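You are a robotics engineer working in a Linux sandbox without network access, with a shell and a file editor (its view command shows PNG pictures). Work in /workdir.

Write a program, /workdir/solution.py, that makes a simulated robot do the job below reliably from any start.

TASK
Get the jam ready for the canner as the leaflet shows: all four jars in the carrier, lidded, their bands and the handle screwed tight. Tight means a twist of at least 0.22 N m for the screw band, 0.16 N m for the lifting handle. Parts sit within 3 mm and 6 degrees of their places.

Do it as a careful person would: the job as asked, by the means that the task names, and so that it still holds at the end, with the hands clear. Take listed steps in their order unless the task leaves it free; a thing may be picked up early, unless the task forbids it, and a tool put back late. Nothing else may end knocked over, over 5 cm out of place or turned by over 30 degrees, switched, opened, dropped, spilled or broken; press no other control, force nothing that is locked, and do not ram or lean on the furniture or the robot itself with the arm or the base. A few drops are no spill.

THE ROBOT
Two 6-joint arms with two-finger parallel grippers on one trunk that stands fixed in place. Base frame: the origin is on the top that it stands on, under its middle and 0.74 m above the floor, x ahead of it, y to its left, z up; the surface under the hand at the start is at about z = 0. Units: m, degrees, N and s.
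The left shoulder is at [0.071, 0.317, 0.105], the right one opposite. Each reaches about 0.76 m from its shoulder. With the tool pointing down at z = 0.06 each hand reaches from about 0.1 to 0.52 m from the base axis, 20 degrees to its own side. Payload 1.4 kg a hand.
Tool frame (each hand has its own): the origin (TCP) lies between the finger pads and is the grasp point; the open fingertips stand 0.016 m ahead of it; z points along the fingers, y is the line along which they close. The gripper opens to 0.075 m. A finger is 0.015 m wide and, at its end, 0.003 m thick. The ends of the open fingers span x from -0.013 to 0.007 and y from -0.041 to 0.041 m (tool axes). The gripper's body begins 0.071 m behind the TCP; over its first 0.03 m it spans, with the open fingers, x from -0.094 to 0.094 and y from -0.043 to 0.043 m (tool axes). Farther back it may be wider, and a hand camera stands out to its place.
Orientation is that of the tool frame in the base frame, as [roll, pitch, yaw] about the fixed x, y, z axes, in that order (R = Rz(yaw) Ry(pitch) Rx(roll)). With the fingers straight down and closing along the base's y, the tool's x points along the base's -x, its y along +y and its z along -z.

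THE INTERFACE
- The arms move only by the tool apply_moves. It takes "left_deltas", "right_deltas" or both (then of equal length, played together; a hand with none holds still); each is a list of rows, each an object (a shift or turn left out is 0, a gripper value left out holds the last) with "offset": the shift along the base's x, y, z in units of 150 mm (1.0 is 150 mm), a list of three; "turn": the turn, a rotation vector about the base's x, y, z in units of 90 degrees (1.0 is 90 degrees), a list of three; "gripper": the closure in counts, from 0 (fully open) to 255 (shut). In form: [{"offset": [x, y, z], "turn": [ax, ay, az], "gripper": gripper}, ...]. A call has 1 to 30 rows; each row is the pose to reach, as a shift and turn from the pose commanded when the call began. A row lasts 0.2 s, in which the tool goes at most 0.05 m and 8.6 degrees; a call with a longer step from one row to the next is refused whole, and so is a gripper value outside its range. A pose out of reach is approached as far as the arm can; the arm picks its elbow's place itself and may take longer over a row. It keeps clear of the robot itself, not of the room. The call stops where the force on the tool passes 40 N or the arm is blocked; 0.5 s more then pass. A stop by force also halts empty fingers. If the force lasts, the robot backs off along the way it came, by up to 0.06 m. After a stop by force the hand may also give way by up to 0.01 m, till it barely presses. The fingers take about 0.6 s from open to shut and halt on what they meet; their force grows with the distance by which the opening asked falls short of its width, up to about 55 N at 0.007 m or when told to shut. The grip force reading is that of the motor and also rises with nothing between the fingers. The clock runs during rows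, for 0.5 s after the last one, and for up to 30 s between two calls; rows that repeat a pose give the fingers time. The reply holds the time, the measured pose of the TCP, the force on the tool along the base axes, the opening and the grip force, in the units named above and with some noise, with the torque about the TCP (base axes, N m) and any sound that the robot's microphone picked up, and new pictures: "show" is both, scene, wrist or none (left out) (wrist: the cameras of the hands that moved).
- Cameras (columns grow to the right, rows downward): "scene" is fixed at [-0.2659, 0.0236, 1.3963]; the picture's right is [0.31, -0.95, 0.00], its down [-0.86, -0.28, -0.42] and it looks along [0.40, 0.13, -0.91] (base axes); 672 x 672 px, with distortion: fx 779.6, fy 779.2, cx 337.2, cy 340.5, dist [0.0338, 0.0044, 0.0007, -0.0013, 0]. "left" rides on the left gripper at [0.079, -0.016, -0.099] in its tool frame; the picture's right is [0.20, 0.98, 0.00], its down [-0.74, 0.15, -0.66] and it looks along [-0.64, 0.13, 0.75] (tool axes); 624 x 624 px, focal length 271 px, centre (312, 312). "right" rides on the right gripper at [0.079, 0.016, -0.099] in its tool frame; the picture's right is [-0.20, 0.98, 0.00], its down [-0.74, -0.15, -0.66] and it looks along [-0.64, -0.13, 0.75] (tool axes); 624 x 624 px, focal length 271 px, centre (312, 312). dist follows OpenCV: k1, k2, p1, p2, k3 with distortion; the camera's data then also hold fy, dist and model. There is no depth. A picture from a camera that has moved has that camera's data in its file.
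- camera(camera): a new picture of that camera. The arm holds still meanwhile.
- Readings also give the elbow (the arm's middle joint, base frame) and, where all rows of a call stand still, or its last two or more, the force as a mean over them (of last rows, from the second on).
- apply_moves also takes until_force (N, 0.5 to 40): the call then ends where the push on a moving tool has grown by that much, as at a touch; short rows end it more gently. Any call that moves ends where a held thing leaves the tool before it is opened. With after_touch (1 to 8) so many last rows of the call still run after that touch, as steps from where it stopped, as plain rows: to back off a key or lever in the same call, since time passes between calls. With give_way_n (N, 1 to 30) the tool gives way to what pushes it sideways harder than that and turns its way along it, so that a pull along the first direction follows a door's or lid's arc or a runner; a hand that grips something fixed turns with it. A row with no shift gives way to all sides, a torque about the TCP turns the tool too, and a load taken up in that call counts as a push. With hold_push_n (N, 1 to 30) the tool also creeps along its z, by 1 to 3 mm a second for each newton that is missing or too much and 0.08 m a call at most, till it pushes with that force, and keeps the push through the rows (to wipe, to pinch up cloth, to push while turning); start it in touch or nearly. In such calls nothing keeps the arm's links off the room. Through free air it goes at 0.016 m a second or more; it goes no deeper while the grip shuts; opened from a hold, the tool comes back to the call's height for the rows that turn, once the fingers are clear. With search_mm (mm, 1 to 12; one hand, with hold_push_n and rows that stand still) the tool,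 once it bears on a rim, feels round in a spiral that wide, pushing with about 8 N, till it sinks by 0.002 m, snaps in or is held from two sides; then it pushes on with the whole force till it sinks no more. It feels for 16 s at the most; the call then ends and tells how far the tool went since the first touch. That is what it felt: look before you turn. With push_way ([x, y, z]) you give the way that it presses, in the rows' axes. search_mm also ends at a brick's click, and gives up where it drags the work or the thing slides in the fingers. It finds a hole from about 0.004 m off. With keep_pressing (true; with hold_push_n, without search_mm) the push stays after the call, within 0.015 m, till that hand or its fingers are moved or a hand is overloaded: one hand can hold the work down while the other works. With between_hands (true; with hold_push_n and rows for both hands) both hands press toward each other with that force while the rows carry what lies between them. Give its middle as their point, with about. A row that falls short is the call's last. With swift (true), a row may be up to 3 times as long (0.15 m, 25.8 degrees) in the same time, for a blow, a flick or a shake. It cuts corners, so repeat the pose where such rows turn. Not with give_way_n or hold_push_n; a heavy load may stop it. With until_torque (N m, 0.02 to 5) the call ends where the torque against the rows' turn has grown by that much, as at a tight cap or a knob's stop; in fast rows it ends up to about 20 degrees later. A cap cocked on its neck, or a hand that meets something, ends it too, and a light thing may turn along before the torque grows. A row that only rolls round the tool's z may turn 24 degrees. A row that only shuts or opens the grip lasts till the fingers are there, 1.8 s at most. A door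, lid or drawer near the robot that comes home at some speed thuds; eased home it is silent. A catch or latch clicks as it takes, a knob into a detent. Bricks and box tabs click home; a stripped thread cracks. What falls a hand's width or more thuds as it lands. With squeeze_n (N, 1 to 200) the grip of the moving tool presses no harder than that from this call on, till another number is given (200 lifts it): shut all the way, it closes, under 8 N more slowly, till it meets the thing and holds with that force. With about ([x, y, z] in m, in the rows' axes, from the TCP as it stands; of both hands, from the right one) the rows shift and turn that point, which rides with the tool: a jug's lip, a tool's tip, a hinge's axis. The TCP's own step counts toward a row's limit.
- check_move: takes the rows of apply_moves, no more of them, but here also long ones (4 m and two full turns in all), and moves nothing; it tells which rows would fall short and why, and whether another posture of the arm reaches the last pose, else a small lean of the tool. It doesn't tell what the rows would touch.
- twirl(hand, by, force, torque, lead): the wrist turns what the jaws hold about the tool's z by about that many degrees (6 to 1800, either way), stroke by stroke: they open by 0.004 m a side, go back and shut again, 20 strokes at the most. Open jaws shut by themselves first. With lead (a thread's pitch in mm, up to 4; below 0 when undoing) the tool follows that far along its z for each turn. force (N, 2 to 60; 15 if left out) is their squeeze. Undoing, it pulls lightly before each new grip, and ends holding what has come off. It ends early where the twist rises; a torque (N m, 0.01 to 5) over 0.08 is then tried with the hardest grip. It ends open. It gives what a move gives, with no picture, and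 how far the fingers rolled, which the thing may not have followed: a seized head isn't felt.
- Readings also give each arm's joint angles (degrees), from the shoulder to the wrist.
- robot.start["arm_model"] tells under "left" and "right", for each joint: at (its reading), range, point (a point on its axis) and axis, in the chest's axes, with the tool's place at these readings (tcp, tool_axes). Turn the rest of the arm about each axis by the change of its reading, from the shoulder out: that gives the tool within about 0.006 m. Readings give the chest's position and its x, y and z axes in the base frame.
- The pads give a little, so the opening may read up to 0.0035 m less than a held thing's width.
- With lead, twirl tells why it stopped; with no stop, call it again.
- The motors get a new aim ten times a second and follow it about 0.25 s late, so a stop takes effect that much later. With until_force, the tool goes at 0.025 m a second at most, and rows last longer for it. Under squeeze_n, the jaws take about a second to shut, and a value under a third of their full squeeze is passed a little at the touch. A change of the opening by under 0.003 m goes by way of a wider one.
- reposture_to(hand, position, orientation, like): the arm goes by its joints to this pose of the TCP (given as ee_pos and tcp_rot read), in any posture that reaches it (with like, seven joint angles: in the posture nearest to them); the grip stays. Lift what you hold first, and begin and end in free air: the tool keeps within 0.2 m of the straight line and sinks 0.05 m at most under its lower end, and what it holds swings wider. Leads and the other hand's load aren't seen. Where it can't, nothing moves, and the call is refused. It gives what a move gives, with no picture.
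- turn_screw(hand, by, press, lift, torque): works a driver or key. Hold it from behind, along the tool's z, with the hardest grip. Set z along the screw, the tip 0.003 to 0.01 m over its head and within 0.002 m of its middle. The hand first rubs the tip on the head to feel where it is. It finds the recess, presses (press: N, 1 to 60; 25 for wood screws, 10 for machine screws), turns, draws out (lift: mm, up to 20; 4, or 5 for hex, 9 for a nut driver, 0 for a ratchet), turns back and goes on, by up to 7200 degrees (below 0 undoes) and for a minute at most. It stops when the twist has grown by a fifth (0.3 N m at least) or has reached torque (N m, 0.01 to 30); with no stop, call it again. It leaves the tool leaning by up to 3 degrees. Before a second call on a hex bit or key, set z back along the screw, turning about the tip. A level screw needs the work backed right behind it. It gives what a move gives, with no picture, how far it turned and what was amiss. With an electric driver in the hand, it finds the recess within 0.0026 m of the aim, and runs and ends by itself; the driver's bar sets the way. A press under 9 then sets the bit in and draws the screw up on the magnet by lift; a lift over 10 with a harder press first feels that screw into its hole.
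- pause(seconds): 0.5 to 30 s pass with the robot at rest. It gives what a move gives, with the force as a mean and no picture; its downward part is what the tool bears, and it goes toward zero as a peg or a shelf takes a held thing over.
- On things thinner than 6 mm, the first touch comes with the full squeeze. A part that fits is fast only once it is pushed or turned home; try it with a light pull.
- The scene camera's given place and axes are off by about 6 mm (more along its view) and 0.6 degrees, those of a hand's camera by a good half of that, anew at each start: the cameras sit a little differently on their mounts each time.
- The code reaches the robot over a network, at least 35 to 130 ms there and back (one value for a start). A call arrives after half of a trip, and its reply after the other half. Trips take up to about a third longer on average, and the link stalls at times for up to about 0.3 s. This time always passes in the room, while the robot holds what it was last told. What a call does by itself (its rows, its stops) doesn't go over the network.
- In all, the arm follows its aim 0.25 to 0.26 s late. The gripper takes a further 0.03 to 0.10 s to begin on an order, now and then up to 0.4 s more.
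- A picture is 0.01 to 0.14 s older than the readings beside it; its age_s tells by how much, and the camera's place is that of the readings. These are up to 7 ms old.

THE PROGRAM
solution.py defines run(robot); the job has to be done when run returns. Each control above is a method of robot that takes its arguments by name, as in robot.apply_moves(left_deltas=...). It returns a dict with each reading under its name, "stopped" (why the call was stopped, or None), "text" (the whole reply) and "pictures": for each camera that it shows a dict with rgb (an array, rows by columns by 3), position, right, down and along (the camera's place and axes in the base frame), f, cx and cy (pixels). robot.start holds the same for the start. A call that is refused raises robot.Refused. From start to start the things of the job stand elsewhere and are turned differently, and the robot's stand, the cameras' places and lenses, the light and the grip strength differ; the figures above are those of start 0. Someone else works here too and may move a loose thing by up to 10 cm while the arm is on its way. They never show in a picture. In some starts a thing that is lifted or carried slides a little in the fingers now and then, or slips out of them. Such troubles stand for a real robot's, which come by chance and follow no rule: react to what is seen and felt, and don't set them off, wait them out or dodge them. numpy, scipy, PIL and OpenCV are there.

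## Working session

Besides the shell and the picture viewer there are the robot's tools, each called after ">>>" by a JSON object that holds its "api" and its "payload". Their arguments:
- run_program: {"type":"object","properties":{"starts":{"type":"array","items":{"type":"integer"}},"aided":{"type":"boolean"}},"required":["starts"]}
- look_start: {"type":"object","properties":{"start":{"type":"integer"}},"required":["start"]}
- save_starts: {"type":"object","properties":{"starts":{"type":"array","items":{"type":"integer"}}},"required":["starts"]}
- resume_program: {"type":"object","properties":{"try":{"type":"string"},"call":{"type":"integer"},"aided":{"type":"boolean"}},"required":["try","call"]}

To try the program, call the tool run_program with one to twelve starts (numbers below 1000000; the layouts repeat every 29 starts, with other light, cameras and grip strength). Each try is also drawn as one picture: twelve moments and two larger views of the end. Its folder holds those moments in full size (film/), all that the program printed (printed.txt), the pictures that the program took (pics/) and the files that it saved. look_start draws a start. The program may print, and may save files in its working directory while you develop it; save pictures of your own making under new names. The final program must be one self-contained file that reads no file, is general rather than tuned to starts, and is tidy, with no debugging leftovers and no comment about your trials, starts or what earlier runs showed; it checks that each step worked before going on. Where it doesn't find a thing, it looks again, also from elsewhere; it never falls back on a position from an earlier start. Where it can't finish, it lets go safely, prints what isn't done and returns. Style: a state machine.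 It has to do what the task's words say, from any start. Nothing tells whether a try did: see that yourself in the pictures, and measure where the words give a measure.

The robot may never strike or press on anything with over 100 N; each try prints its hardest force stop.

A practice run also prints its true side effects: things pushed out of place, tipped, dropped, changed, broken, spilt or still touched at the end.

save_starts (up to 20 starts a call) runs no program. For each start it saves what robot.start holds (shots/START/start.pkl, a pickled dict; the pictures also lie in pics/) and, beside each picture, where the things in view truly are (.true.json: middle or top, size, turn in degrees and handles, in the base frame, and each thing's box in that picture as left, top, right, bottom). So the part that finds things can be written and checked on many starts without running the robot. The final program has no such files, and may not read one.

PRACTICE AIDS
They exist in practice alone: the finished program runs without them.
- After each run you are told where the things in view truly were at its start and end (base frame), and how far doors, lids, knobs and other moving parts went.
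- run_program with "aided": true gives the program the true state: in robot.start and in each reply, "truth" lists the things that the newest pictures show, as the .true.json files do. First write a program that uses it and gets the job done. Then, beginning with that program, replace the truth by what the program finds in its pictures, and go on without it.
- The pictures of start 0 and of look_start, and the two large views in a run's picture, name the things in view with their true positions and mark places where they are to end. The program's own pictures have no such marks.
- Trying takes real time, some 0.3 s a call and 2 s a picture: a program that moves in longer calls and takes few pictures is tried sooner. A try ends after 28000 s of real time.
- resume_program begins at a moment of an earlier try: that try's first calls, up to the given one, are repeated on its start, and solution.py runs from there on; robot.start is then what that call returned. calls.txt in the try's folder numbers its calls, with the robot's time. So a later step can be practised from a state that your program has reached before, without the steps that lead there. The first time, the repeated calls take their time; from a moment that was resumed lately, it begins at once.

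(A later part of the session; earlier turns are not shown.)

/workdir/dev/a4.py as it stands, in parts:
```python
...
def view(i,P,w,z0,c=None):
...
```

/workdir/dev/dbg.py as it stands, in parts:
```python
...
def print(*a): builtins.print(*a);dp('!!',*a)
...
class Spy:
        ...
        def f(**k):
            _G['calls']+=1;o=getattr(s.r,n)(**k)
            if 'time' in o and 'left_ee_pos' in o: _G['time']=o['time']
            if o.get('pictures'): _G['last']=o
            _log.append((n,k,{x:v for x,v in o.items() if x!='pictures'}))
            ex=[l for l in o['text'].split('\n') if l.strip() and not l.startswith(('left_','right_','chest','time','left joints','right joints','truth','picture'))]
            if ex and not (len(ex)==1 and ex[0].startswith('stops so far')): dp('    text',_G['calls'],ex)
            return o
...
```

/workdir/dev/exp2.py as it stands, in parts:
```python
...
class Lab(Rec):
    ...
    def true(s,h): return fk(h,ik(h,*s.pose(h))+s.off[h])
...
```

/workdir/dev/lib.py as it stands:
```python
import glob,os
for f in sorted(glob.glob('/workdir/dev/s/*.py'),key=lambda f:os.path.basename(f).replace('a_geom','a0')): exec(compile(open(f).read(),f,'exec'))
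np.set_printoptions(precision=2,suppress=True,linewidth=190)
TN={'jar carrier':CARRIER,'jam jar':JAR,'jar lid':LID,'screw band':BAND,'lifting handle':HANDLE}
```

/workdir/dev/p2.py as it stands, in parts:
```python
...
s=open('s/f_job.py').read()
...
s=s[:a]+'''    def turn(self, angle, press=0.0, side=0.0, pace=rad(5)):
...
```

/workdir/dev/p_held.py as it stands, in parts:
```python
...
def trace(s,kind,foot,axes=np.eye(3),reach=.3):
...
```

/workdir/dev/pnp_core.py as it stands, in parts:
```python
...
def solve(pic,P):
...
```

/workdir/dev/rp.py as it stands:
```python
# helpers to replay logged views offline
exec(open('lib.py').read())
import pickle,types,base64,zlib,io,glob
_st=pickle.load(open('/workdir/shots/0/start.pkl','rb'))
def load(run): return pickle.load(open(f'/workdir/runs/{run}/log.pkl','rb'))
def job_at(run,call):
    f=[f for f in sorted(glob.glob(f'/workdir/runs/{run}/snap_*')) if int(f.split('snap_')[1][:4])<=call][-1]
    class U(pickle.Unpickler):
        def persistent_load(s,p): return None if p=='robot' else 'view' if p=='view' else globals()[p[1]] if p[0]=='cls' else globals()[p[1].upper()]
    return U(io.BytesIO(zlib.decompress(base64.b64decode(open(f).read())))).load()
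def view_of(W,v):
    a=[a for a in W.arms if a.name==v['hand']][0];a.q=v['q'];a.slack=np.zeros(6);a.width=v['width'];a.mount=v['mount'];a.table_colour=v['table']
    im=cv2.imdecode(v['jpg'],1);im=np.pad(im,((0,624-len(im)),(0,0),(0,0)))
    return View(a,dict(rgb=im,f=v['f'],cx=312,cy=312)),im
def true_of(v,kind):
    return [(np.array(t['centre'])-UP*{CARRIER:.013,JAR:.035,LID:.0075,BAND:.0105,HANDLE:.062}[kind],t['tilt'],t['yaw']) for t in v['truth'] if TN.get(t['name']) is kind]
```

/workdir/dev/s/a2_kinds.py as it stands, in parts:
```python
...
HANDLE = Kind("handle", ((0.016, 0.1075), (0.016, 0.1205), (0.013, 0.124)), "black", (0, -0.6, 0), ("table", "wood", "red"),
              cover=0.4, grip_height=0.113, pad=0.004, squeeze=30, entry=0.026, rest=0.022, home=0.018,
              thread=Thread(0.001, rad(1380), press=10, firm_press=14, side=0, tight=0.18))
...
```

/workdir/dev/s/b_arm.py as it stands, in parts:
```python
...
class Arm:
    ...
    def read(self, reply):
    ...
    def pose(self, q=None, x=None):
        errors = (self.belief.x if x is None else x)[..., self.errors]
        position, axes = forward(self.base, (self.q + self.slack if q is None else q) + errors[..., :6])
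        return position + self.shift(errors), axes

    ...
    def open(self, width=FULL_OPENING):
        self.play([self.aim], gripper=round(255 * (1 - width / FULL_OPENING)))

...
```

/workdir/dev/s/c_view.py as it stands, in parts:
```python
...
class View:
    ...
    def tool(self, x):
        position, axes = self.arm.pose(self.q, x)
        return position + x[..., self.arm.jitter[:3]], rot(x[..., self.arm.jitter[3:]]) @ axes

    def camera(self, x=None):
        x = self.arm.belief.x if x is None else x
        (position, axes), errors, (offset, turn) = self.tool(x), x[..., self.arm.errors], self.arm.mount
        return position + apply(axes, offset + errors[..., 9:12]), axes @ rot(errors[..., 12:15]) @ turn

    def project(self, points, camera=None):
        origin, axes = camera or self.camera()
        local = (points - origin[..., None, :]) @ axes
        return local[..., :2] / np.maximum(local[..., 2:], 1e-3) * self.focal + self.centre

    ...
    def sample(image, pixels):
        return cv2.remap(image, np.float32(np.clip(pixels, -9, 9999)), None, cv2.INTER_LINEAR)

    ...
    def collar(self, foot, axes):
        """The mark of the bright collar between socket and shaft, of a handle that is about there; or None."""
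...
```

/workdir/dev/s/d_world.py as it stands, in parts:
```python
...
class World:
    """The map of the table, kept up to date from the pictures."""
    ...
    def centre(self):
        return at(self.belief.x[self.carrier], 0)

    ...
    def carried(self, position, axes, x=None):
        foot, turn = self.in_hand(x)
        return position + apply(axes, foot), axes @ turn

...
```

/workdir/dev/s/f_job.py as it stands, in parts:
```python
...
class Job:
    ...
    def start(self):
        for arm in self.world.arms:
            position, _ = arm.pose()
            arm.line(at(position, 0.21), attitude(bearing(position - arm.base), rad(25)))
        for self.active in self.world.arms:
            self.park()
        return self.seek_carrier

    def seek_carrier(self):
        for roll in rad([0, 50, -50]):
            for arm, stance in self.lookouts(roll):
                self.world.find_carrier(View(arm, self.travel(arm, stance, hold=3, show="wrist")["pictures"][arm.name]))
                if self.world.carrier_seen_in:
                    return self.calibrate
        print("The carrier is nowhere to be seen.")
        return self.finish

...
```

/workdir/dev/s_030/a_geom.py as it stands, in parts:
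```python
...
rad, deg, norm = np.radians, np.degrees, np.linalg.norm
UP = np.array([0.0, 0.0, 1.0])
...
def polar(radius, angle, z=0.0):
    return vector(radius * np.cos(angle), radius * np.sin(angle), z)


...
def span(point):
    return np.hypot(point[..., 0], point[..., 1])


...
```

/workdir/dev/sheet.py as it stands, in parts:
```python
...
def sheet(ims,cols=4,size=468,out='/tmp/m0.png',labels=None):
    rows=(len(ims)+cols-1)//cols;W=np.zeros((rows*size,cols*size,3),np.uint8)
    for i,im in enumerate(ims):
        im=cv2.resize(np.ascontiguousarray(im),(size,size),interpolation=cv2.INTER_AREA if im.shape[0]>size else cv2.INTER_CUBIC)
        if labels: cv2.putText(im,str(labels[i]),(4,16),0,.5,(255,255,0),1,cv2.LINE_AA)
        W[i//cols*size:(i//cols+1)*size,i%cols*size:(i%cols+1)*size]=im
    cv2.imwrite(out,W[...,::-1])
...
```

```bash
cd /workdir/dev; cat > p_h2.py <<'E'
import os,inspect
_fh=World.find_held
def where():
    fr=inspect.currentframe()
    while fr:
        if fr.f_code.co_name=='replay': return fr.f_locals['run'][9:]+':'+str(fr.f_locals['call']),fr.f_locals['im'],fr.f_locals['s']
        fr=fr.f_back
def fh(s,view):
    if s.held is not HANDLE: return _fh(s,view)
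    w,im,st=where();f0,R0=s.carried(*view.tool(s.belief.x));g0=s.belief.x[s.grip].copy();c0=view.camera();e0=s.belief.x[view.arm.errors].copy()
    P0=view.project((f0+R0[:,2]*.022)[None])[0];c=view.collar(f0,R0)
    r=_fh(s,view);foot,axes=s.carried(*view.tool(s.belief.x))
    print(w,st,'collar - predicted px',c and c.offsets-P0,'grip',g0[:3]*1e3,deg(g0[3:5]),'->',s.belief.x[s.grip][:3]*1e3,deg(s.belief.x[s.grip][3:5]),'mount',e0[9:12]*1e3,deg(e0[12:]),(s.belief.x[view.arm.errors]-e0)[9:12]*1e3,flush=True)
    p=view.project((foot+axes[:,2]*.022)[None])[0];h=45;x0,y0=(p-h).astype(int);k=5
    big=cv2.resize(np.pad(im,((300,300),(300,300),(0,0)))[y0+300:y0+300+2*h,x0+300:x0+300+2*h],(450,450),interpolation=cv2.INTER_CUBIC)
    big=np.uint8(255*(big/255.)**.6)
    for rr,z in ((.007,0),(.007,.022),(.004,.05)):
        P=view.project(foot+polar(rr,np.arange(24)*np.pi/12,z)@axes.T)
        for q in P: cv2.circle(big,tuple(((q-[x0,y0]+.5)*k).astype(int)),1,(255,255,0),-1)
    for z in (0,.022):
        cv2.circle(big,tuple(((view.project((s.centre()+UP*(z+.005))[None])[0]-[x0,y0]+.5)*k).astype(int)),2,(0,0,255),-1)
    cv2.putText(big,f'{w} {st}',(3,14),0,.5,(255,255,0),1,cv2.LINE_AA)
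    cv2.imwrite(f"/tmp/h/{int(w.split(':')[0]):02d}_{int(w.split(':')[1]):04d}.png",big)
    return r
World.find_held=fh
E
rm -rf /tmp/h; mkdir /tmp/h; time python rb.py x 0,1,2,3,10 p_h2.py | cut -c1-250; ls /tmp/h; python -c "
import glob,cv2;from sheet import sheet
F=sorted(glob.glob('/tmp/h/*'));F=[f for f in F if not f.startswith('/tmp/h/02_') or int(f[-8:-4])<450]
sheet([cv2.imread(f) for f in F],4,450)"
```

```text
1:447 lift collar - predicted px [3.  3.5] grip [-0.81  0.    6.4 ] [ 0.   21.76] -> [-1.29  0.04  7.19] [-1.34 20.85] mount [ 0.22 -1.35 -2.77] [-0.62 -0.43  0.43] [-0.04 -0.12 -0.13]
1:449 carry collar - predicted px [0.5 0.5] grip [-1.28  0.04  7.18] [-1.34 20.85] -> [-1.38 -0.03  7.23] [-1.51 20.88] mount [ 0.21 -1.49 -2.9 ] [-0.61 -0.43  0.33] [-0.    0.   -0.01]
0:480 lift collar - predicted px [1.5 3. ] grip [0.21 0.   3.77] [ 0.   21.74] -> [0.43 0.08 4.06] [-0.8  20.47] mount [ 1.75  0.09 -2.92] [-0.16 -0.11  0.04] [-0.03 -0.07 -0.04]
0:482 carry collar - predicted px [0.5 1.5] grip [0.46 0.08 4.05] [-0.8  20.47] -> [0.2  0.1  4.01] [-0.95 20.19] mount [ 1.75  0.05 -2.99] [-0.15 -0.1   0.01] [-0.   -0.01 -0.  ]
2:444 lift collar - predicted px [-1.5 11. ] grip [-1.22 -0.    2.97] [ 0.   28.59] -> [-3.81  0.1   4.72] [-0.63 25.83] mount [ 3.86 -3.87 -5.13] [ 0.03 -0.32  0.07] [-0.01 -0.09 -0.14]
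2:446 carry collar - predicted px [0. 0.] grip [-3.81  0.1   4.72] [-0.63 25.83] -> [-3.51  0.15  4.2 ] [-0.63 25.76] mount [ 3.85 -3.96 -5.28] [ 0.03 -0.31  0.  ] [-0.    0.02  0.02]
2:455 recover collar - predicted px [-0.5 -1. ] grip [-3.51  0.15  4.2 ] [-0.63 25.76] -> [-3.38  0.13  4.16] [-0.55 25.97] mount [ 3.85 -3.95 -5.25] [ 0.03 -0.3   0.02] [0.   0.01 0.  ]
2:456 carry collar - predicted px [ 0.  -0.5] grip [-3.4   0.13  4.16] [-0.57 25.97] -> [-3.18  0.14  3.99] [-0.55 26.14] mount [ 3.82 -3.97 -5.25] [ 0.02 -0.3   0.02] [0.   0.01 0.  ]
2:463 recover collar - predicted px [-0.5  0. ] grip [-3.18  0.14  4.  ] [-0.55 26.15] -> [-3.1   0.15  3.85] [-0.52 26.02] mount [ 3.82 -3.95 -5.25] [ 0.02 -0.29  0.04] [0.   0.01 0.  ]
2:465 carry collar - predicted px [-0.5 -0.5] grip [-3.14  0.15  3.91] [-0.49 26.01] -> [-3.15  0.15  4.01] [-0.46 26.15] mount [ 3.75 -3.95 -5.18] [ 0.03 -0.29  0.01] [ 0.    0.01 -0.  ]
2:470 recover collar - predicted px [ 0.  -0.5] grip [-3.17  0.15  4.02] [-0.47 26.15] -> [-3.3   0.15  4.17] [-0.48 26.41] mount [ 3.74 -3.95 -5.16] [ 0.02 -0.29  0.02] [ 0.  0. -0.]
2:471 carry collar - predicted px [-0.5  0.5] grip [-3.3   0.15  4.17] [-0.48 26.41] -> [-3.36  0.15  4.2 ] [-0.46 26.37] mount [ 3.74 -3.95 -5.16] [ 0.02 -0.29  0.02] [0.   0.01 0.  ]
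2:481 recover collar - predicted px [ 0.5 -4. ] grip [-3.36  0.15  4.2 ] [-0.46 26.37] -> [-2.94  0.16  3.78] [-0.43 27.58] mount [ 3.74 -3.94 -5.16] [ 0.02 -0.29  0.03] [0.   0.02 0.  ]
3:433 lift collar - predicted px [3.  1.5] grip [-0.88 -0.    5.23] [ 0.   21.49] -> [-0.6   0.02  3.84] [-1.03 21.16] mount [0.27 1.51 4.09] [-0.3  -0.28  0.3 ] [-0.01 -0.07  0.09]
2:483 carry collar - predicted px [ 0.  -0.5] grip [-2.95  0.16  3.77] [-0.44 27.59] -> [-2.93  0.16  3.57] [-0.43 27.81] mount [ 3.73 -3.98 -5.17] [ 0.01 -0.28  0.02] [0.   0.01 0.  ]
3:435 carry collar - predicted px [1.  0.5] grip [-0.59  0.02  3.84] [-1.03 21.16] -> [-0.35 -0.07  3.47] [-1.31 20.85] mount [0.26 1.43 4.18] [-0.29 -0.28  0.24] [-0.01 -0.    0.02]
10:419 lift collar - predicted px [1.5 5.5] grip [1.99 0.   5.83] [ 0.   21.64] -> [1.91 0.02 4.19] [-1. 20.] mount [ 4.37  1.51 -0.44] [-0.37 -0.02  0.08] [ 0.   -0.06  0.12]
10:421 carry collar - predicted px [ 0.5 -1. ] grip [1.91 0.02 4.19] [-1.   20.01] -> [ 1.89 -0.07  5.4 ] [-1.09 20.26] mount [ 4.37  1.46 -0.34] [-0.36 -0.01  0.03] [ 0.    0.01 -0.04]
jar 21 mean [ 0.4  0.2 -0.2] sd [1.1 0.7 1.5] rms xy 1.39 worst [('0:106', 4.6), ('1:98', 1.8), ('1:78', 1.8), ('1:63', 1.7), ('0:101', 1.4)]
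    not found [] tilt off [('1:98', 5.3, 1)]
lid 20 mean [-0.1 -0.3 -0. ] sd [1.1 0.9 1.2] rms xy 1.45 worst [('1:154', 3.2), ('1:172', 2.5), ('2:135', 2.3), ('3:181', 2.2), ('1:117', 2.0)]
    not found ['3:181'] tilt off []
band 20 mean [ 0.6 -0.1 -0.2] sd [0.8 0.6 1.2] rms xy 1.15 worst [('3:244', 2.6), ('1:193', 1.7), ('1:401', 1.5), ('1:273', 1.3), ('10:245', 1.2)]
    not found [] tilt off []
handle 8 mean [ 0.5  0.2 -0. ] sd [1.3 0.4 0.9] rms xy 1.46 worst [('3:435', 3.0), ('1:449', 2.0), ('0:482', 1.4), ('2:465', 0.8), ('2:456', 0.8)]
    not found [] tilt off [('2:446', 1.5, 4), ('2:455', 1.0, 4), ('2:465', 0.7, 4), ('2:471', 1.1, 4), ('2:481', 1.8, 5), ('2:483', 1.2, 4)]
no carrier ['2:446', '2:471']
unseen []
ghosts [('1:233', [('lid', array([233., 224.]))]), ('2:506', [('handle', array([183.,  11.]))]), ('2:531', [('handle', array([182.,  11.]))]), ('2:556', [('handle', array([183.,  11.]))])]
check alarms [('1:231', 'band', True, True, 0), ('1:233', 'band', True, True, 0), ('1:234', 'band', True, True, 0), ('1:550', 'handle', True, True, 0), ('3:189', 'lid', True, False, 10), ('3:535', 'handle', True, True, 0), ('10:281', 'band', True, Tr
fits 1117 mean step^2 4.19 gated 26
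errors mean [ 0.1  0.6 -0.1  0.6  0.3 -0.6  0.8 -0.1 -1.2  2.5  0.4 -0.5 -0.1 -0.1  0. ] 
 sd [0.4 0.3 0.3 2.5 1.1 2.2 1.6 1.  1.9 2.7 2.1 2.7 0.3 0.2 0.2]
grip [ 0.6 -0.   0.2] [1.5 0.1 1.6]
00_0480.png
00_0482.png
01_0447.png
01_0449.png
02_0444.png
02_0446.png
02_0455.png
02_0456.png
02_0463.png
02_0465.png
02_0470.png
02_0471.png
02_0481.png
02_0483.png
03_0433.png
03_0435.png
10_0419.png
10_0421.png
real	0m58.588s
user	1m51.334s
sys	0m1.345s
```

View /tmp/m0.png

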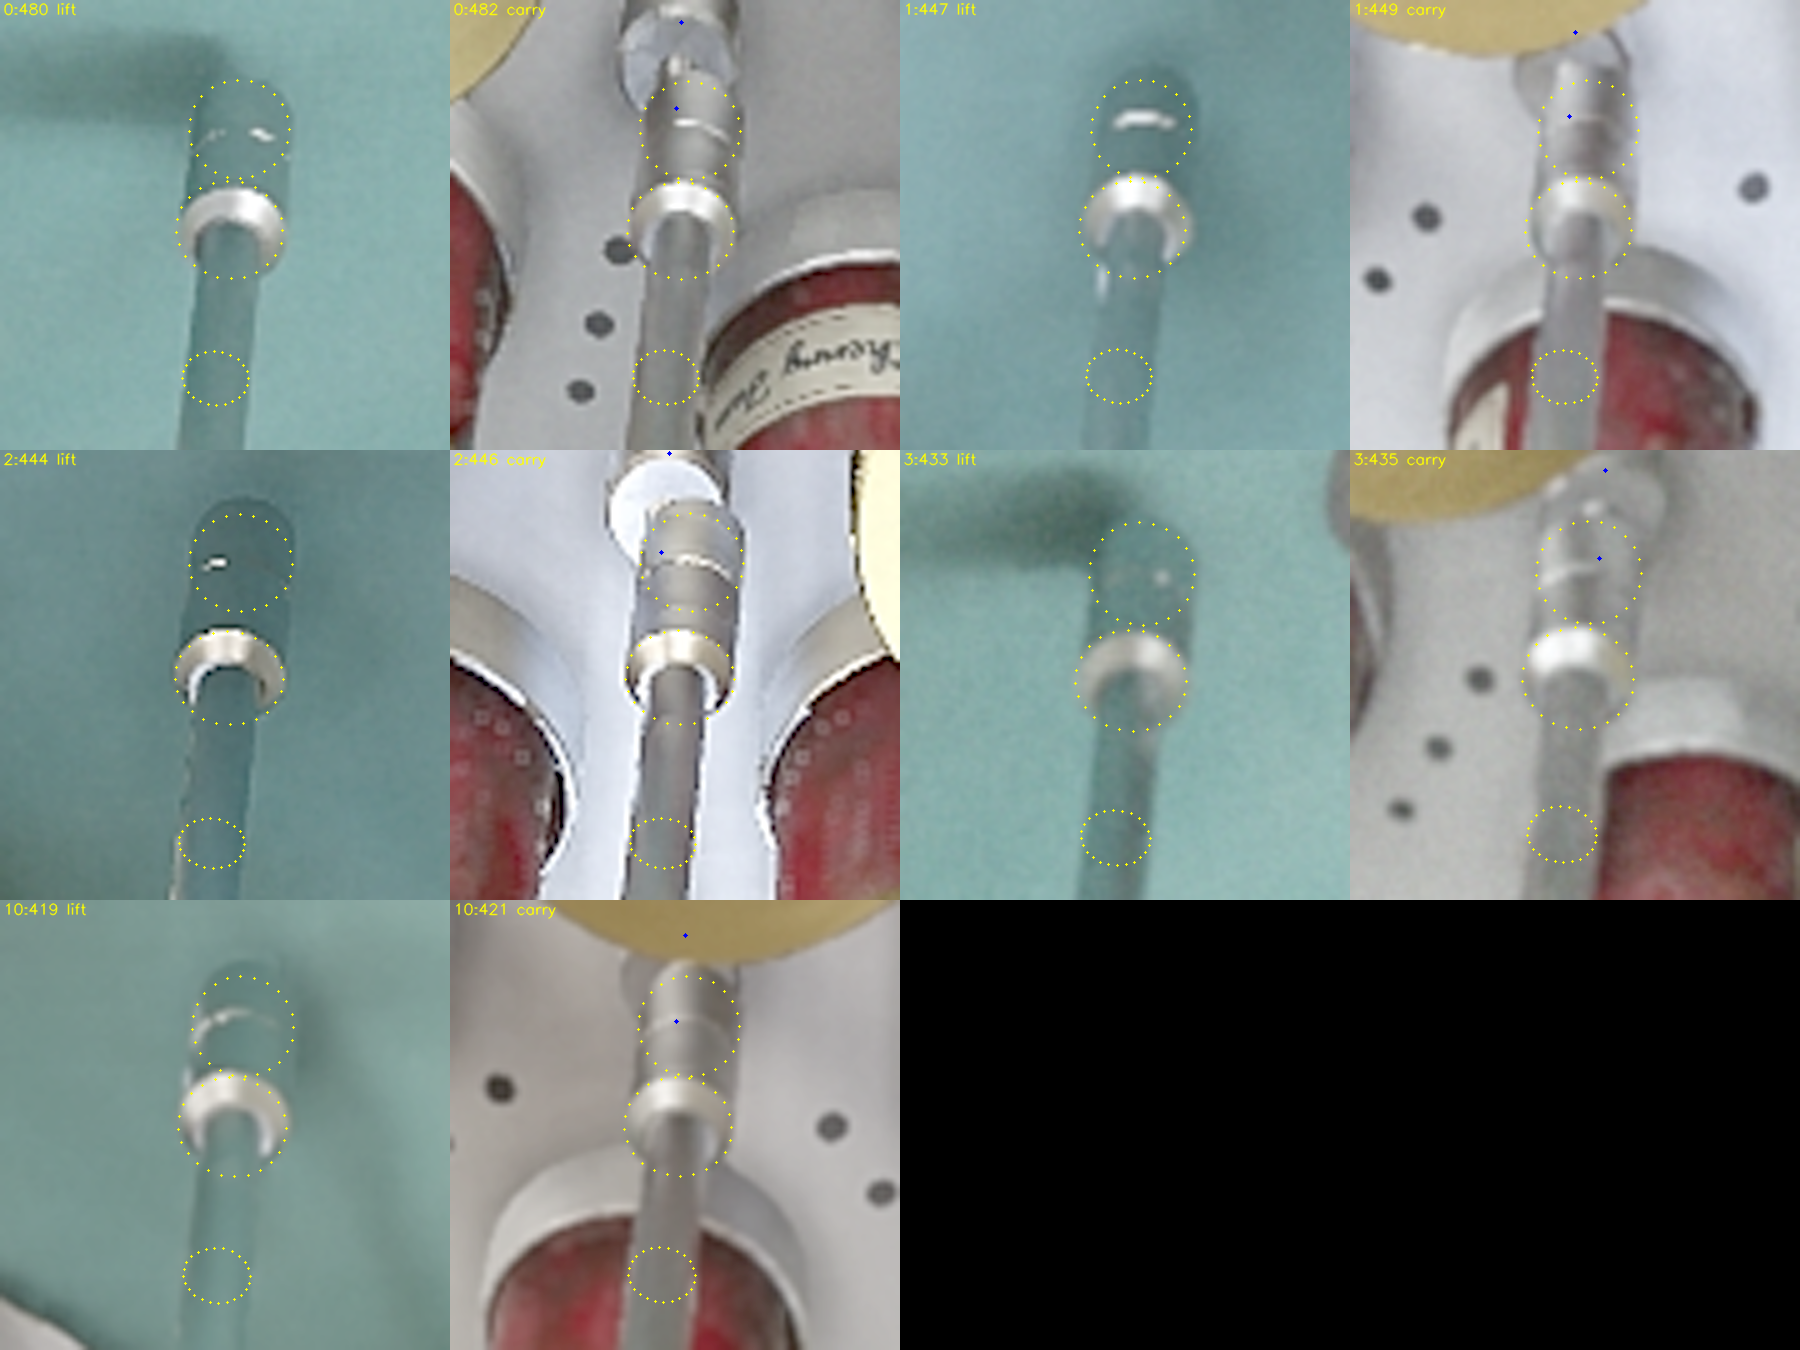

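```bash
cd /workdir/dev; python - <<'E'
import pickle
for run,calls in (('024_start0',(477,480,482)),('024_start1',(443,447,449)),('024_start2',(440,444,446))):
    L,V=pickle.load(open(f'/workdir/runs/{run}/log.pkl','rb'))
    for v in V:
        if v['call'] in calls: print(run,v['call'],[t for t in v['truth'] if 'handle' in t['name']])
E
cat t22.py; ls ../shots/0 ../shots/0/pics; python -c "
import json;print(json.load(open('/workdir/shots/0/pics/000_scene.true.json')))" | cut -c1-2500
```

```text
024_start0 477 [{'name': 'lifting handle', 'centre': [0.244, 0.437, 0.062], 'size': [0.032, 0.032, 0.124], 'yaw': 107.0, 'tilt': 0, 'foot_top_z': [0.0, 0.124]}, {'name': 'handle holder', 'centre': [0.323, 0.59, 0.014], 'size': [0.07, 0.07, 0.028], 'yaw': -90.0, 'tilt': 0, 'foot_top_z': [0.0, 0.028]}]
024_start0 480 [{'name': 'lifting handle', 'centre': [0.241, 0.435, 0.073], 'size': [0.032, 0.032, 0.124], 'yaw': 107.0, 'tilt': 1, 'foot_top_z': [0.011, 0.136]}, {'name': 'handle holder', 'centre': [0.323, 0.59, 0.014], 'size': [0.07, 0.07, 0.028], 'yaw': -90.0, 'tilt': 0, 'foot_top_z': [0.0, 0.028]}]
024_start0 482 [{'name': 'lifting handle', 'centre': [0.395, 0.179, 0.098], 'size': [0.032, 0.032, 0.124], 'yaw': 50.0, 'tilt': 2, 'foot_top_z': [0.035, 0.161]}, {'name': 'handle holder', 'centre': [0.323, 0.59, 0.014], 'size': [0.07, 0.07, 0.028], 'yaw': -90.0, 'tilt': 0, 'foot_top_z': [0.0, 0.028]}]
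024_start1 443 [{'name': 'lifting handle', 'centre': [0.189, 0.324, 0.062], 'size': [0.032, 0.032, 0.124], 'yaw': 79.0, 'tilt': 0, 'foot_top_z': [0.0, 0.124]}, {'name': 'handle holder', 'centre': [0.323, 0.49, 0.014], 'size': [0.07, 0.07, 0.028], 'yaw': -90.0, 'tilt': 0, 'foot_top_z': [0.0, 0.028]}]
024_start1 447 [{'name': 'lifting handle', 'centre': [0.186, 0.324, 0.075], 'size': [0.032, 0.032, 0.124], 'yaw': 79.0, 'tilt': 1, 'foot_top_z': [0.013, 0.137]}, {'name': 'handle holder', 'centre': [0.323, 0.49, 0.014], 'size': [0.07, 0.07, 0.028], 'yaw': -90.0, 'tilt': 0, 'foot_top_z': [0.0, 0.028]}]
024_start1 449 [{'name': 'lifting handle', 'centre': [0.196, 0.086, 0.1], 'size': [0.032, 0.032, 0.124], 'yaw': -11.0, 'tilt': 3, 'foot_top_z': [0.038, 0.163]}, {'name': 'handle holder', 'centre': [0.323, 0.49, 0.014], 'size': [0.07, 0.07, 0.028], 'yaw': -90.0, 'tilt': 0, 'foot_top_z': [0.0, 0.028]}]
024_start2 440 [{'name': 'lifting handle', 'centre': [0.569, 0.393, 0.062], 'size': [0.032, 0.032, 0.124], 'yaw': 81.0, 'tilt': 0, 'foot_top_z': [0.0, 0.124]}, {'name': 'handle holder', 'centre': [0.323, 0.59, 0.014], 'size': [0.07, 0.07, 0.028], 'yaw': -90.0, 'tilt': 0, 'foot_top_z': [0.0, 0.028]}]
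024_start2 444 [{'name': 'lifting handle', 'centre': [0.566, 0.393, 0.078], 'size': [0.032, 0.032, 0.124], 'yaw': 81.0, 'tilt': 1, 'foot_top_z': [0.016, 0.14]}, {'name': 'handle holder', 'centre': [0.323, 0.59, 0.014], 'size': [0.07, 0.07, 0.028], 'yaw': -90.0, 'tilt': 0, 'foot_top_z': [0.0, 0.028]}]
024_start2 446 [{'name': 'lifting handle', 'centre': [0.383, 0.205, 0.096], 'size': [0.032, 0.032, 0.124], 'yaw': 53.0, 'tilt': 4, 'foot_top_z': [0.033, 0.159]}, {'name': 'handle holder', 'centre': [0.323, 0.59, 0.014], 'size': [0.07, 0.07, 0.028], 'yaw': -90.0, 'tilt': 0, 'foot_top_z': [0.0, 0.028]}]
# collect traces of a kind in the approach views and fit its rings
exec(open('rp.py').read())
import sys,pickle
from scipy.optimize import least_squares
kind=globals()[sys.argv[1]];D=[]
for k in range(12):
    run=f'024_start{k}';L,V=load(run);W=job_at(run,200).world
    for i,v in enumerate(V):
        if v['state']!='approach' or v['job'][0]!=kind.name: continue
        W.belief.x[:52]=v['x'][:52]
        view,im=view_of(W,v);a=view.arm;T=true_of(v,kind)
        if not T: continue
        foot=at(min((t[0] for t in T),key=lambda f:span(f-a.pose()[0])),0)
        if span(foot-a.pose()[0])>.07: continue
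        H=[h for h in view.hints(kind) if span(h-foot)<.03];c=[(t,f) for f in [foot]+H if (t:=view.trace(kind,f))]
        if not c: continue
        (m,sh),f=max(c,key=lambda c:c[0][1])
        if sh<.75: continue
        B=Belief();ix=B.add(f,[.05]*3);cam=view.camera();B.update(ix,lambda x:view.misses(m,x,np.eye(3),cam,0))
        D.append((k,a.name,V[i-1]['state']=='approach',B.x.copy(),cam,view.focal,view.centre,m,view.misses(m,B.x,np.eye(3),cam,0)*m.noise))
pickle.dump([(d[:7],d[7].normals,d[7].offsets) for d in D],open('/tmp/t22.pkl','wb'))
for low in(0,1):
    res=[[] for _ in range(16)]
    for d in D:
        if d[2]==low:
            toward=-(d[4][1].T@UP)[:2];ang=wrap(bearing(d[7].normals)-bearing(toward))
            for a_,r in zip(ang,d[8]): res[int(round(a_/(np.pi/8)))%16].append(r)
    print(low,np.array([np.mean(r) for r in res]));print(' ',np.array([np.std(r) for r in res]))
def resid(p):
    out=[];rings=np.vstack([polar(r,np.arange(96)*np.pi/48,h) for r,h in p.reshape(-1,2)*1e-3])
    for d in D:
        (o,ax),m=d[4],d[7]
        def f(foot):
            l=(foot+rings-o)@ax;return ((l[:,:2]/l[:,2:]*d[5]+d[6])@m.normals.T).max(0)-m.offsets
        r0=f(d[3]);J=np.array([(f(d[3]+e*1e-5)-r0)/1e-5 for e in np.eye(3)]).T
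        A=np.vstack([J,[0,0,1/.002]]);b=np.r_[r0,d[3][2]/.002];out.append(b-A@np.linalg.lstsq(A,b,rcond=None)[0])
    return np.concatenate(out)
p0=np.array(kind.rings).ravel()*1e3;s=least_squares(lambda p:np.r_[resid(p),(p[-1]-p0[-1])*100],p0,diff_step=1e-3);print(p0,resid(p0).std(),'->',s.x,resid(s.x).std())
../shots/0:
pics
start.pkl

../shots/0/pics:
000_left.json
000_left.png
000_left.true.json
000_right.json
000_right.png
000_right.true.json
000_scene.json
000_scene.png
000_scene.true.json
{'time_s': 0.0, 'things': [{'name': 'jar carrier', 'centre': [0.398, 0.18, 0.013], 'size': [0.208, 0.208, 0.026], 'yaw': 118.0, 'tilt': 0, 'foot_top_z': [0.0, 0.026], 'box': [320, 275, 425, 370]}, {'name': 'jam jar', 'centre': [0.167, 0.367, 0.035], 'size': [0.054, 0.054, 0.07], 'yaw': -18.0, 'tilt': 0, 'foot_top_z': [0.0, 0.07], 'box': [229, 375, 258, 410]}, {'name': 'jar lid', 'centre': [0.543, -0.195, 0.008], 'size': [0.044, 0.044, 0.015], 'yaw': 119.0, 'tilt': 0, 'foot_top_z': [0.0, 0.015], 'box': [563, 297, 587, 318]}, {'name': 'jam jar', 'centre': [0.156, 0.493, 0.035], 'size': [0.054, 0.054, 0.07], 'yaw': -76.0, 'tilt': 0, 'foot_top_z': [0.0, 0.07], 'box': [159, 363, 193, 399]}, {'name': 'jar lid', 'centre': [0.178, -0.282, 0.008], 'size': [0.044, 0.044, 0.015], 'yaw': -1.0, 'tilt': 0, 'foot_top_z': [0.0, 0.015], 'box': [573, 482, 601, 508]}, {'name': 'jam jar', 'centre': [0.329, 0.447, 0.035], 'size': [0.054, 0.054, 0.07], 'yaw': -39.0, 'tilt': 0, 'foot_top_z': [0.0, 0.07], 'box': [216, 289, 247, 328]}, {'name': 'jar lid', 'centre': [0.155, 0.22, 0.008], 'size': [0.044, 0.044, 0.015], 'yaw': 96.0, 'tilt': 0, 'foot_top_z': [0.0, 0.015], 'box': [302, 413, 327, 438]}, {'name': 'jam jar', 'centre': [0.451, 0.488, 0.035], 'size': [0.054, 0.054, 0.07], 'yaw': 93.0, 'tilt': 0, 'foot_top_z':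 [0.0, 0.07], 'box': [220, 233, 249, 271]}, {'name': 'jar lid', 'centre': [0.194, 0.146, 0.008], 'size': [0.044, 0.044, 0.015], 'yaw': -97.0, 'tilt': 0, 'foot_top_z': [0.0, 0.015], 'box': [347, 406, 371, 430]}, {'name': 'screw band', 'centre': [0.527, -0.013, 0.011], 'size': [0.052, 0.052, 0.021], 'yaw': -105.0, 'tilt': 0, 'foot_top_z': [0.0, 0.021], 'box': [469, 277, 497, 304]}, {'name': 'screw band', 'centre': [0.239, -0.125, 0.011], 'size': [0.052, 0.052, 0.021], 'yaw': 137.0, 'tilt': 0, 'foot_top_z': [0.0, 0.021], 'box': [492, 422, 522, 453]}, {'name': 'screw band', 'centre': [0.175, -0.025, 0.011], 'size': [0.052, 0.052, 0.021], 'yaw': 152.0, 'tilt': 0, 'foot_top_z': [0.0, 0.021], 'box': [430, 438, 460, 469]}, {'name': 'screw band', 'centre': [0.307, -0.286, 0.011], 'size': [0.052, 0.052, 0.021], 'yaw': 69.0, 'tilt': 0, 'foot_top_z': [0.0, 0.021], 'box': [585, 414, 617, 445]}, {'name': 'lifting handle', 'centre': [0.244, 0.437, 0.062], 'size': [0.032, 0.032, 0.124], 'yaw': 107.0, 'tilt': 0, 'foot_top_z': [0.0, 0.124], 'box': [213, 319, 227, 358]}, {'name': 'handle holder', 'centre': [0.323, 0.59, 0.014], 'size': [0.07, 0.07, 0.028], 'yaw': -90.0, 'tilt': 0, 'foot_t
```

```bash
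cd /workdir/dev; cat > t23.py <<'E'
# collar height and knob rings from standing handles
exec(open('rp.py').read())
import multiprocessing as mp
def one(k):
    run=f'024_start{k}';L,V=load(run);W=job_at(run,200).world;D=[]
    for i,v in enumerate(V):
        if v['state'] in('seek_carrier','calibrate') : continue
        T=[t for t in true_of(v,HANDLE) if t[1]==0 and abs(t[0][2])<.001]
        if not T: continue
        W.belief.x[:52]=V[min(i+1,len(V)-1)]['x'][:52]
        a=[a for a in W.arms if a.name==v['hand']][0];foot=T[0][0]
        if span(foot-a.pose(v['q'])[0])>.25: continue
        view,im=view_of(W,v);p=view.project((foot+UP*.022)[None])[0];cam=view.camera()
        if not(30<p[0]<590 and 30<p[1]<400) or view.sample(view.clear,p[None,None])[0,0]<1: continue
        c=view.collar(foot,np.eye(3));t=view.trace(HANDLE,foot)
        D.append(dict(k=k,call=v['call'],state=v['state'],hand=v['hand'],foot=foot,cam=cam,f=view.focal,c0=view.centre,collar=c and c.offsets,knob=t and (t[0].normals,t[0].offsets,t[1])))
    return D
D=sum(mp.Pool(2).map(one,range(12),1),[]);pickle.dump(D,open('/tmp/t23.pkl','wb'));print(len(D))
E
python t23.py; cat > t24.py <<'E'
exec(open('lib.py').read())
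import pickle
D=pickle.load(open('/tmp/t23.pkl','rb'))
def proj(d,P): l=(P-d['cam'][0])@d['cam'][1];return l[...,:2]/l[...,2:]*d['f']+d['c0']
for d in D:
    o=d['cam'][0];P=d['foot']+UP*.022;dist=norm(P-o);el=deg(np.arctan2(span(P-o),o[2]-P[2]))
    s=''
    if d['collar'] is not None:
        r=d['collar']-proj(d,P);side=np.cross(UP,(P-o)/span(P-o));J=np.array([proj(d,P+e*1e-3)-proj(d,P) for e in(UP,side)]).T
        s='collar dz,side %s'%np.linalg.solve(J,r)
    if d['knob'] and d['knob'][2]>.4:
        n,off,sh=d['knob'];rings=np.vstack([polar(r,np.arange(96)*np.pi/48,h) for r,h in HANDLE.rings])
        f=lambda x:(proj(d,d['foot']+x+rings)@n.T).max(0)-off
        side=np.cross(UP,(P-o)/span(P-o));J=np.array([f(e*1e-3)-f(0*e) for e in(UP,side)]+[np.ones(len(n))]).T
        s+=' knob dz,side,px %s share %.2f'%(np.linalg.lstsq(J,-f(np.zeros(3)),rcond=None)[0],sh)
    print(d['k'],d['call'],d['state'][:4],d['hand'][0],'d%.0f el%.0f'%(dist*1e3,el),s)
E
python t24.py | awk '{d=substr($5,2)+0; if (d<330) print}' | head -120
```

```text
146
0 43 surv l d298 el39 collar dz,side [ 5.51 -0.34] knob dz,side,px [ 0.9  -0.77 -0.19] share 0.94
0 44 surv l d276 el34 collar dz,side [4.79 0.47] knob dz,side,px [ 0.47 -0.73 -0.24] share 0.77
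0 66 appr l d255 el30 collar dz,side [5.68 0.91] knob dz,side,px [ 0.87 -0.12 -0.44] share 0.79
0 67 appr l d198 el39 collar dz,side [4.04 0.56] knob dz,side,px [-0.21 -0.77  0.51] share 0.56
0 70 lift l d173 el48 collar dz,side [2.96 0.63]
0 80 appr l d230 el17 collar dz,side [ 2.01 -1.37] knob dz,side,px [-1.29 -0.86  0.48] share 1.00
0 81 appr l d169 el25 collar dz,side [ 0.41 -0.78] knob dz,side,px [-1.3  -0.6   1.65] share 0.73
0 84 lift l d136 el32 collar dz,side [ 2.98 -0.65]
0 95 appr l d278 el37 collar dz,side [2.38 0.95]
0 476 appr l d260 el27 collar dz,side [ 9.18 -0.77] knob dz,side,px [ 2.19 -1.42 -0.67] share 1.00
0 477 appr l d223 el31 collar dz,side [ 9.36 -0.98] knob dz,side,px [ 1.53 -1.64 -0.59] share 1.00
1 33 surv l d244 el16 collar dz,side [3.23 1.19] knob dz,side,px [ 1.21 -0.02 -0.29] share 0.94
1 92 appr l d271 el30 collar dz,side [0.79 0.71] knob dz,side,px [-1.18  0.86 -0.2 ] share 1.00
1 93 appr l d215 el39 collar dz,side [1.78 0.64] knob dz,side,px [-0.72  0.5   0.07] share 0.81
1 96 lift l d187 el45 collar dz,side [2.74 0.77] knob dz,side,px [-2.54  0.1  -2.69] share 0.56
1 154 carr r d320 el60 collar dz,side [4.21 0.74]
1 442 appr l d260 el26 collar dz,side [3.22 2.43] knob dz,side,px [ 0.03  0.69 -0.36] share 1.00
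1 443 appr l d225 el30 collar dz,side [2.1  1.86] knob dz,side,px [-1.47  0.74 -0.16] share 0.92
2 63 carr l d321 el64 collar dz,side [0.4  1.82]
2 437 chec l d313 el53 collar dz,side [-1.01  1.06]
2 439 appr l d251 el31 collar dz,side [-0.93  2.12] knob dz,side,px [-3.11  1.85 -0.04] share 0.73
2 440 appr l d222 el35 collar dz,side [-7.01  1.85]
3 35 surv l d256 el9 collar dz,side [2.36 3.86] knob dz,side,px [ 2.13  1.66 -0.47] share 0.81
3 42 surv l d311 el43 collar dz,side [7.   1.82] knob dz,side,px [ 2.5   0.99 -0.49] share 1.00
3 43 surv l d285 el27 collar dz,side [ 7.36 -2.38] knob dz,side,px [ 2.03 -1.63 -0.27] share 0.77
3 428 appr l d253 el26 collar dz,side [9.92 3.91] knob dz,side,px [ 2.88  2.19 -0.85] share 1.00
3 429 appr l d217 el30 collar dz,side [6.7  3.42] knob dz,side,px [ 1.36  1.51 -0.54] share 1.00
4 44 appr l d312 el62 collar dz,side [ 3.6  -4.12]
4 47 lift l d298 el68 collar dz,side [ 3.82 -5.35]
5 35 surv l d275 el33 collar dz,side [-3.5  -2.72] knob dz,side,px [-4.16 -3.21  0.53] share 0.46
5 36 surv l d271 el33 collar dz,side [-1.65 -3.81] knob dz,side,px [-3.19 -4.33  0.69] share 0.62
5 77 appr l d312 el46 collar dz,side [ 0.73 -0.08]
6 33 surv l d272 el31 collar dz,side [13.6  -4.82] knob dz,side,px [ 6.6  -5.62 -0.85] share 0.65
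6 95 appr l d251 el28 collar dz,side [16.81 -1.52] knob dz,side,px [ 8.1  -2.23 -2.99] share 0.50
6 96 appr l d215 el35 collar dz,side [15.44 -2.6 ] knob dz,side,px [ 4.99 -2.89 -3.98] share 0.56
6 99 lift l d189 el40 collar dz,side [12.42 -1.87] knob dz,side,px [ 3.03 -2.18 -4.66] share 0.44
6 352 surv l d270 el32 collar dz,side [14.37 -4.41] knob dz,side,px [ 7.85 -4.92 -0.96] share 0.54
6 375 surv l d292 el38 collar dz,side [ 7.07 -7.95] knob dz,side,px [ 3.11 -8.65 -0.6 ] share 0.65
6 382 surv l d271 el31 collar dz,side [17.06  2.95] knob dz,side,px [ 8.95  2.16 -1.6 ] share 0.83
7 33 surv l d313 el26 collar dz,side [ 2.62 -1.65] knob dz,side,px [-1.31 -1.59 -0.05] share 0.88
7 40 surv l d327 el47 collar dz,side [ 2.16 -0.01] knob dz,side,px [-1.99 -0.21 -0.22] share 0.50
7 42 appr l d240 el28 collar dz,side [ 2.53 -0.46] knob dz,side,px [-0.68 -0.91 -0.43] share 0.85
7 43 appr l d181 el37 collar dz,side [3.32 0.24]
7 48 lift l d157 el45 collar dz,side [2.34 0.53]
7 59 appr l d299 el44 collar dz,side [ 1.61 -0.39] knob dz,side,px [-1.92 -0.74 -0.39] share 0.52
7 60 appr l d255 el55 collar dz,side [ 0.07 -0.46]
7 63 lift l d239 el63 collar dz,side [ -8.09 -13.57]
7 72 chec l d240 el46 collar dz,side [2.35 0.08]
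7 100 carr l d271 el61 collar dz,side [1.33 0.78]
7 106 chec l d288 el56 collar dz,side [ 2.49 -0.46] knob dz,side,px [-2.2  -0.22 -0.79] share 0.77
7 190 carr l d274 el58 collar dz,side [2.39 0.82] knob dz,side,px [-1.24  0.45 -0.29] share 0.46
7 197 chec l d284 el56 collar dz,side [2.   0.92] knob dz,side,px [-1.29  0.33 -0.18] share 0.56
7 382 chec l d276 el53 collar dz,side [1.81 0.4 ] knob dz,side,px [-1.93 -0.   -0.62] share 0.81
7 461 surv l d313 el26 collar dz,side [0.64 0.93] knob dz,side,px [-1.78  0.03  0.13] share 0.83
8 61 appr l d285 el41 collar dz,side [4.76 0.99] knob dz,side,px [ 1.03  0.07 -0.51] share 0.71
8 62 appr l d237 el52 collar dz,side [3.19 1.05]
8 65 lift l d218 el59 collar dz,side [5.21 0.47]
8 82 carr l d197 el48 collar dz,side [ 2.61 -3.08]
8 88 chec l d221 el42 collar dz,side [ 2.45 -3.42] knob dz,side,px [-0.43 -3.15 -1.07] share 0.75
8 114 carr l d250 el66 collar dz,side [ 3.34 -2.8 ]
8 122 chec l d264 el59 collar dz,side [ 3.52 -2.57]
8 160 carr l d270 el53 collar dz,side [ 3.29 -0.63] knob dz,side,px [-1.43 -0.79 -1.22] share 0.48
8 171 chec l d278 el52 collar dz,side [ 4.51 -1.28] knob dz,side,px [-0.07 -2.72  1.2 ] share 0.46
8 207 carr l d217 el43 collar dz,side [ 4.28 -2.06] knob dz,side,px [-0.71 -2.   -0.68] share 0.90
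8 213 chec l d227 el41 collar dz,side [ 2.41 -0.96] knob dz,side,px [-0.17 -1.16 -0.38] share 0.96
9 52 appr r d250 el31 collar dz,side [5.13 1.64] knob dz,side,px [0.48 1.16 0.13] share 1.00
9 53 appr r d195 el41 collar dz,side [5.2 0.7] knob dz,side,px [1.15 1.07 1.15] share 0.54
9 57 lift r d170 el49 collar dz,side [6.45 1.48]
9 58 carr r d250 el58 
9 65 chec r d268 el53 collar dz,side [1.58 0.84]
9 99 chec r d312 el59 collar dz,side [3.45 0.52]
9 104 appr l d318 el46 collar dz,side [ 4.65 -0.68] knob dz,side,px [1.36 0.09 0.02] share 0.44
9 105 appr l d274 el56 collar dz,side [ 1.76 -1.05]
9 123 appr r d243 el24 collar dz,side [ 4.4  -0.51] knob dz,side,px [-0.57 -0.44  0.33] share 1.00
9 124 appr r d186 el33 collar dz,side [8.02 1.01]
9 128 lift r d159 el40 collar dz,side [5.71 1.71]
9 181 carr r d267 el53 collar dz,side [5.14 0.41]
9 188 chec r d276 el51 collar dz,side [4.44 0.56]
9 221 carr r d273 el52 collar dz,side [4.11 0.41] knob dz,side,px [-0.54  0.65  0.3 ] share 0.44
9 280 chec r d308 el55 collar dz,side [ 3.86 -0.27]
9 377 carr r d267 el47 collar dz,side [1.31 0.36]
9 416 chec r d282 el48 collar dz,side [3.78 0.19] knob dz,side,px [ 0.07 -0.27  0.05] share 0.67
9 419 chec r d318 el42 collar dz,side [2.8  0.69] knob dz,side,px [ 0.05  0.   -0.23] share 0.83
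9 436 chec r d319 el41 collar dz,side [3.83 0.73] knob dz,side,px [ 0.17  0.15 -0.26] share 0.83
9 453 chec r d322 el54 collar dz,side [4.99 0.88]
9 455 chec r d319 el41 collar dz,side [4.83 0.79] knob dz,side,px [ 0.23  0.29 -0.22] share 0.81
9 473 chec r d319 el41 collar dz,side [3.84 0.74] knob dz,side,px [ 0.24  0.11 -0.28] share 0.81
9 491 chec r d322 el54 collar dz,side [5.09 0.55] knob dz,side,px [-0.09  0.32 -0.73] share 0.69
9 493 chec r d318 el42 collar dz,side [5.76 0.83] knob dz,side,px [ 0.95  0.18 -0.27] share 0.83
10 34 surv l d288 el37 collar dz,side [13.47  0.05]
10 35 surv l d293 el38 collar dz,side [4.77 7.3 ]
10 40 appr l d317 el45 collar dz,side [ 6.24 -4.12] knob dz,side,px [-0.09 -3.84 -1.55] share 0.46
10 41 appr l d269 el55 collar dz,side [ 6.54 -4.22]
10 45 lift l d251 el62 collar dz,side [ 4.33 -4.  ]
10 76 appr l d266 el33 collar dz,side [2.78 3.78] knob dz,side,px [-0.66  2.52 -0.14] share 0.98
10 77 appr l d212 el44 collar dz,side [2.18 4.34] knob dz,side,px [-1.25  2.18  1.47] share 0.48
10 81 lift l d190 el52 collar dz,side [2.1 4. ]
10 106 carr l d175 el44 
10 114 chec l d199 el37 collar dz,side [ 5.43 -3.22] knob dz,side,px [ 0.04 -2.57  0.3 ] share 0.50
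10 175 carr l d201 el34 collar dz,side [ 6.34 -3.79] knob dz,side,px [-0.19 -3.1  -0.66] share 0.52
10 186 chec l d211 el33 collar dz,side [ 7.38 -2.94] knob dz,side,px [ 0.68 -2.46 -1.  ] share 0.54
10 245 carr l d251 el44 collar dz,side [ 5.83 -1.12] knob dz,side,px [-0.06 -1.71 -0.47] share 0.79
10 281 chec l d204 el19  knob dz,side,px [ 2.54 -0.51 -1.63] share 0.48
10 337 chec l d267 el51 
10 415 appr l d258 el26 collar dz,side [6.56 2.27] knob dz,side,px [ 1.5   1.75 -0.64] share 0.60
10 416 appr l d223 el31 collar dz,side [5.4  2.07] knob dz,side,px [ 0.1   1.53 -0.64] share 0.54
11 34 surv l d271 el32 collar dz,side [5.59 1.53] knob dz,side,px [ 1.44  0.91 -0.06] share 0.96
11 35 surv l d275 el18 collar dz,side [-3.61  3.01] knob dz,side,px [-0.72  0.57  0.21] share 1.00
11 73 appr l d289 el58 collar dz,side [3.74 0.99] knob dz,side,px [ 0.72 -0.06 -0.  ] share 0.42
11 77 lift l d273 el64 collar dz,side [4.05 0.93]
11 89 appr l d234 el19 collar dz,side [5.01 1.14] knob dz,side,px [ 1.69  0.71 -0.52] share 0.92
11 90 appr l d170 el26 collar dz,side [2.64 1.38] knob dz,side,px [ 0.27  0.59 -0.13] share 0.88
11 94 lift l d141 el31 collar dz,side [2.49 2.01] knob dz,side,px [-0.24  1.66  1.3 ] share 0.44/workdir/dev/s/c_view.py:148: RuntimeWarning: divide by zero encountered in divide
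  return np.tanh(4 * np.log(first / second))
/workdir/dev/s/c_view.py:148: RuntimeWarning: invalid value encountered in divide
  return np.tanh(4 * np.log(first / second))
/workdir/dev/s/c_view.py:148: RuntimeWarning: divide by zero encountered in log
  return np.tanh(4 * np.log(first / second))
/workdir/dev/s/c_view.py:148: RuntimeWarning: divide by zero encountered in divide
  return np.tanh(4 * np.log(first / second))
/workdir/dev/s/c_view.py:148: RuntimeWarning: invalid value encountered in divide
  return np.tanh(4 * np.log(first / second))
```

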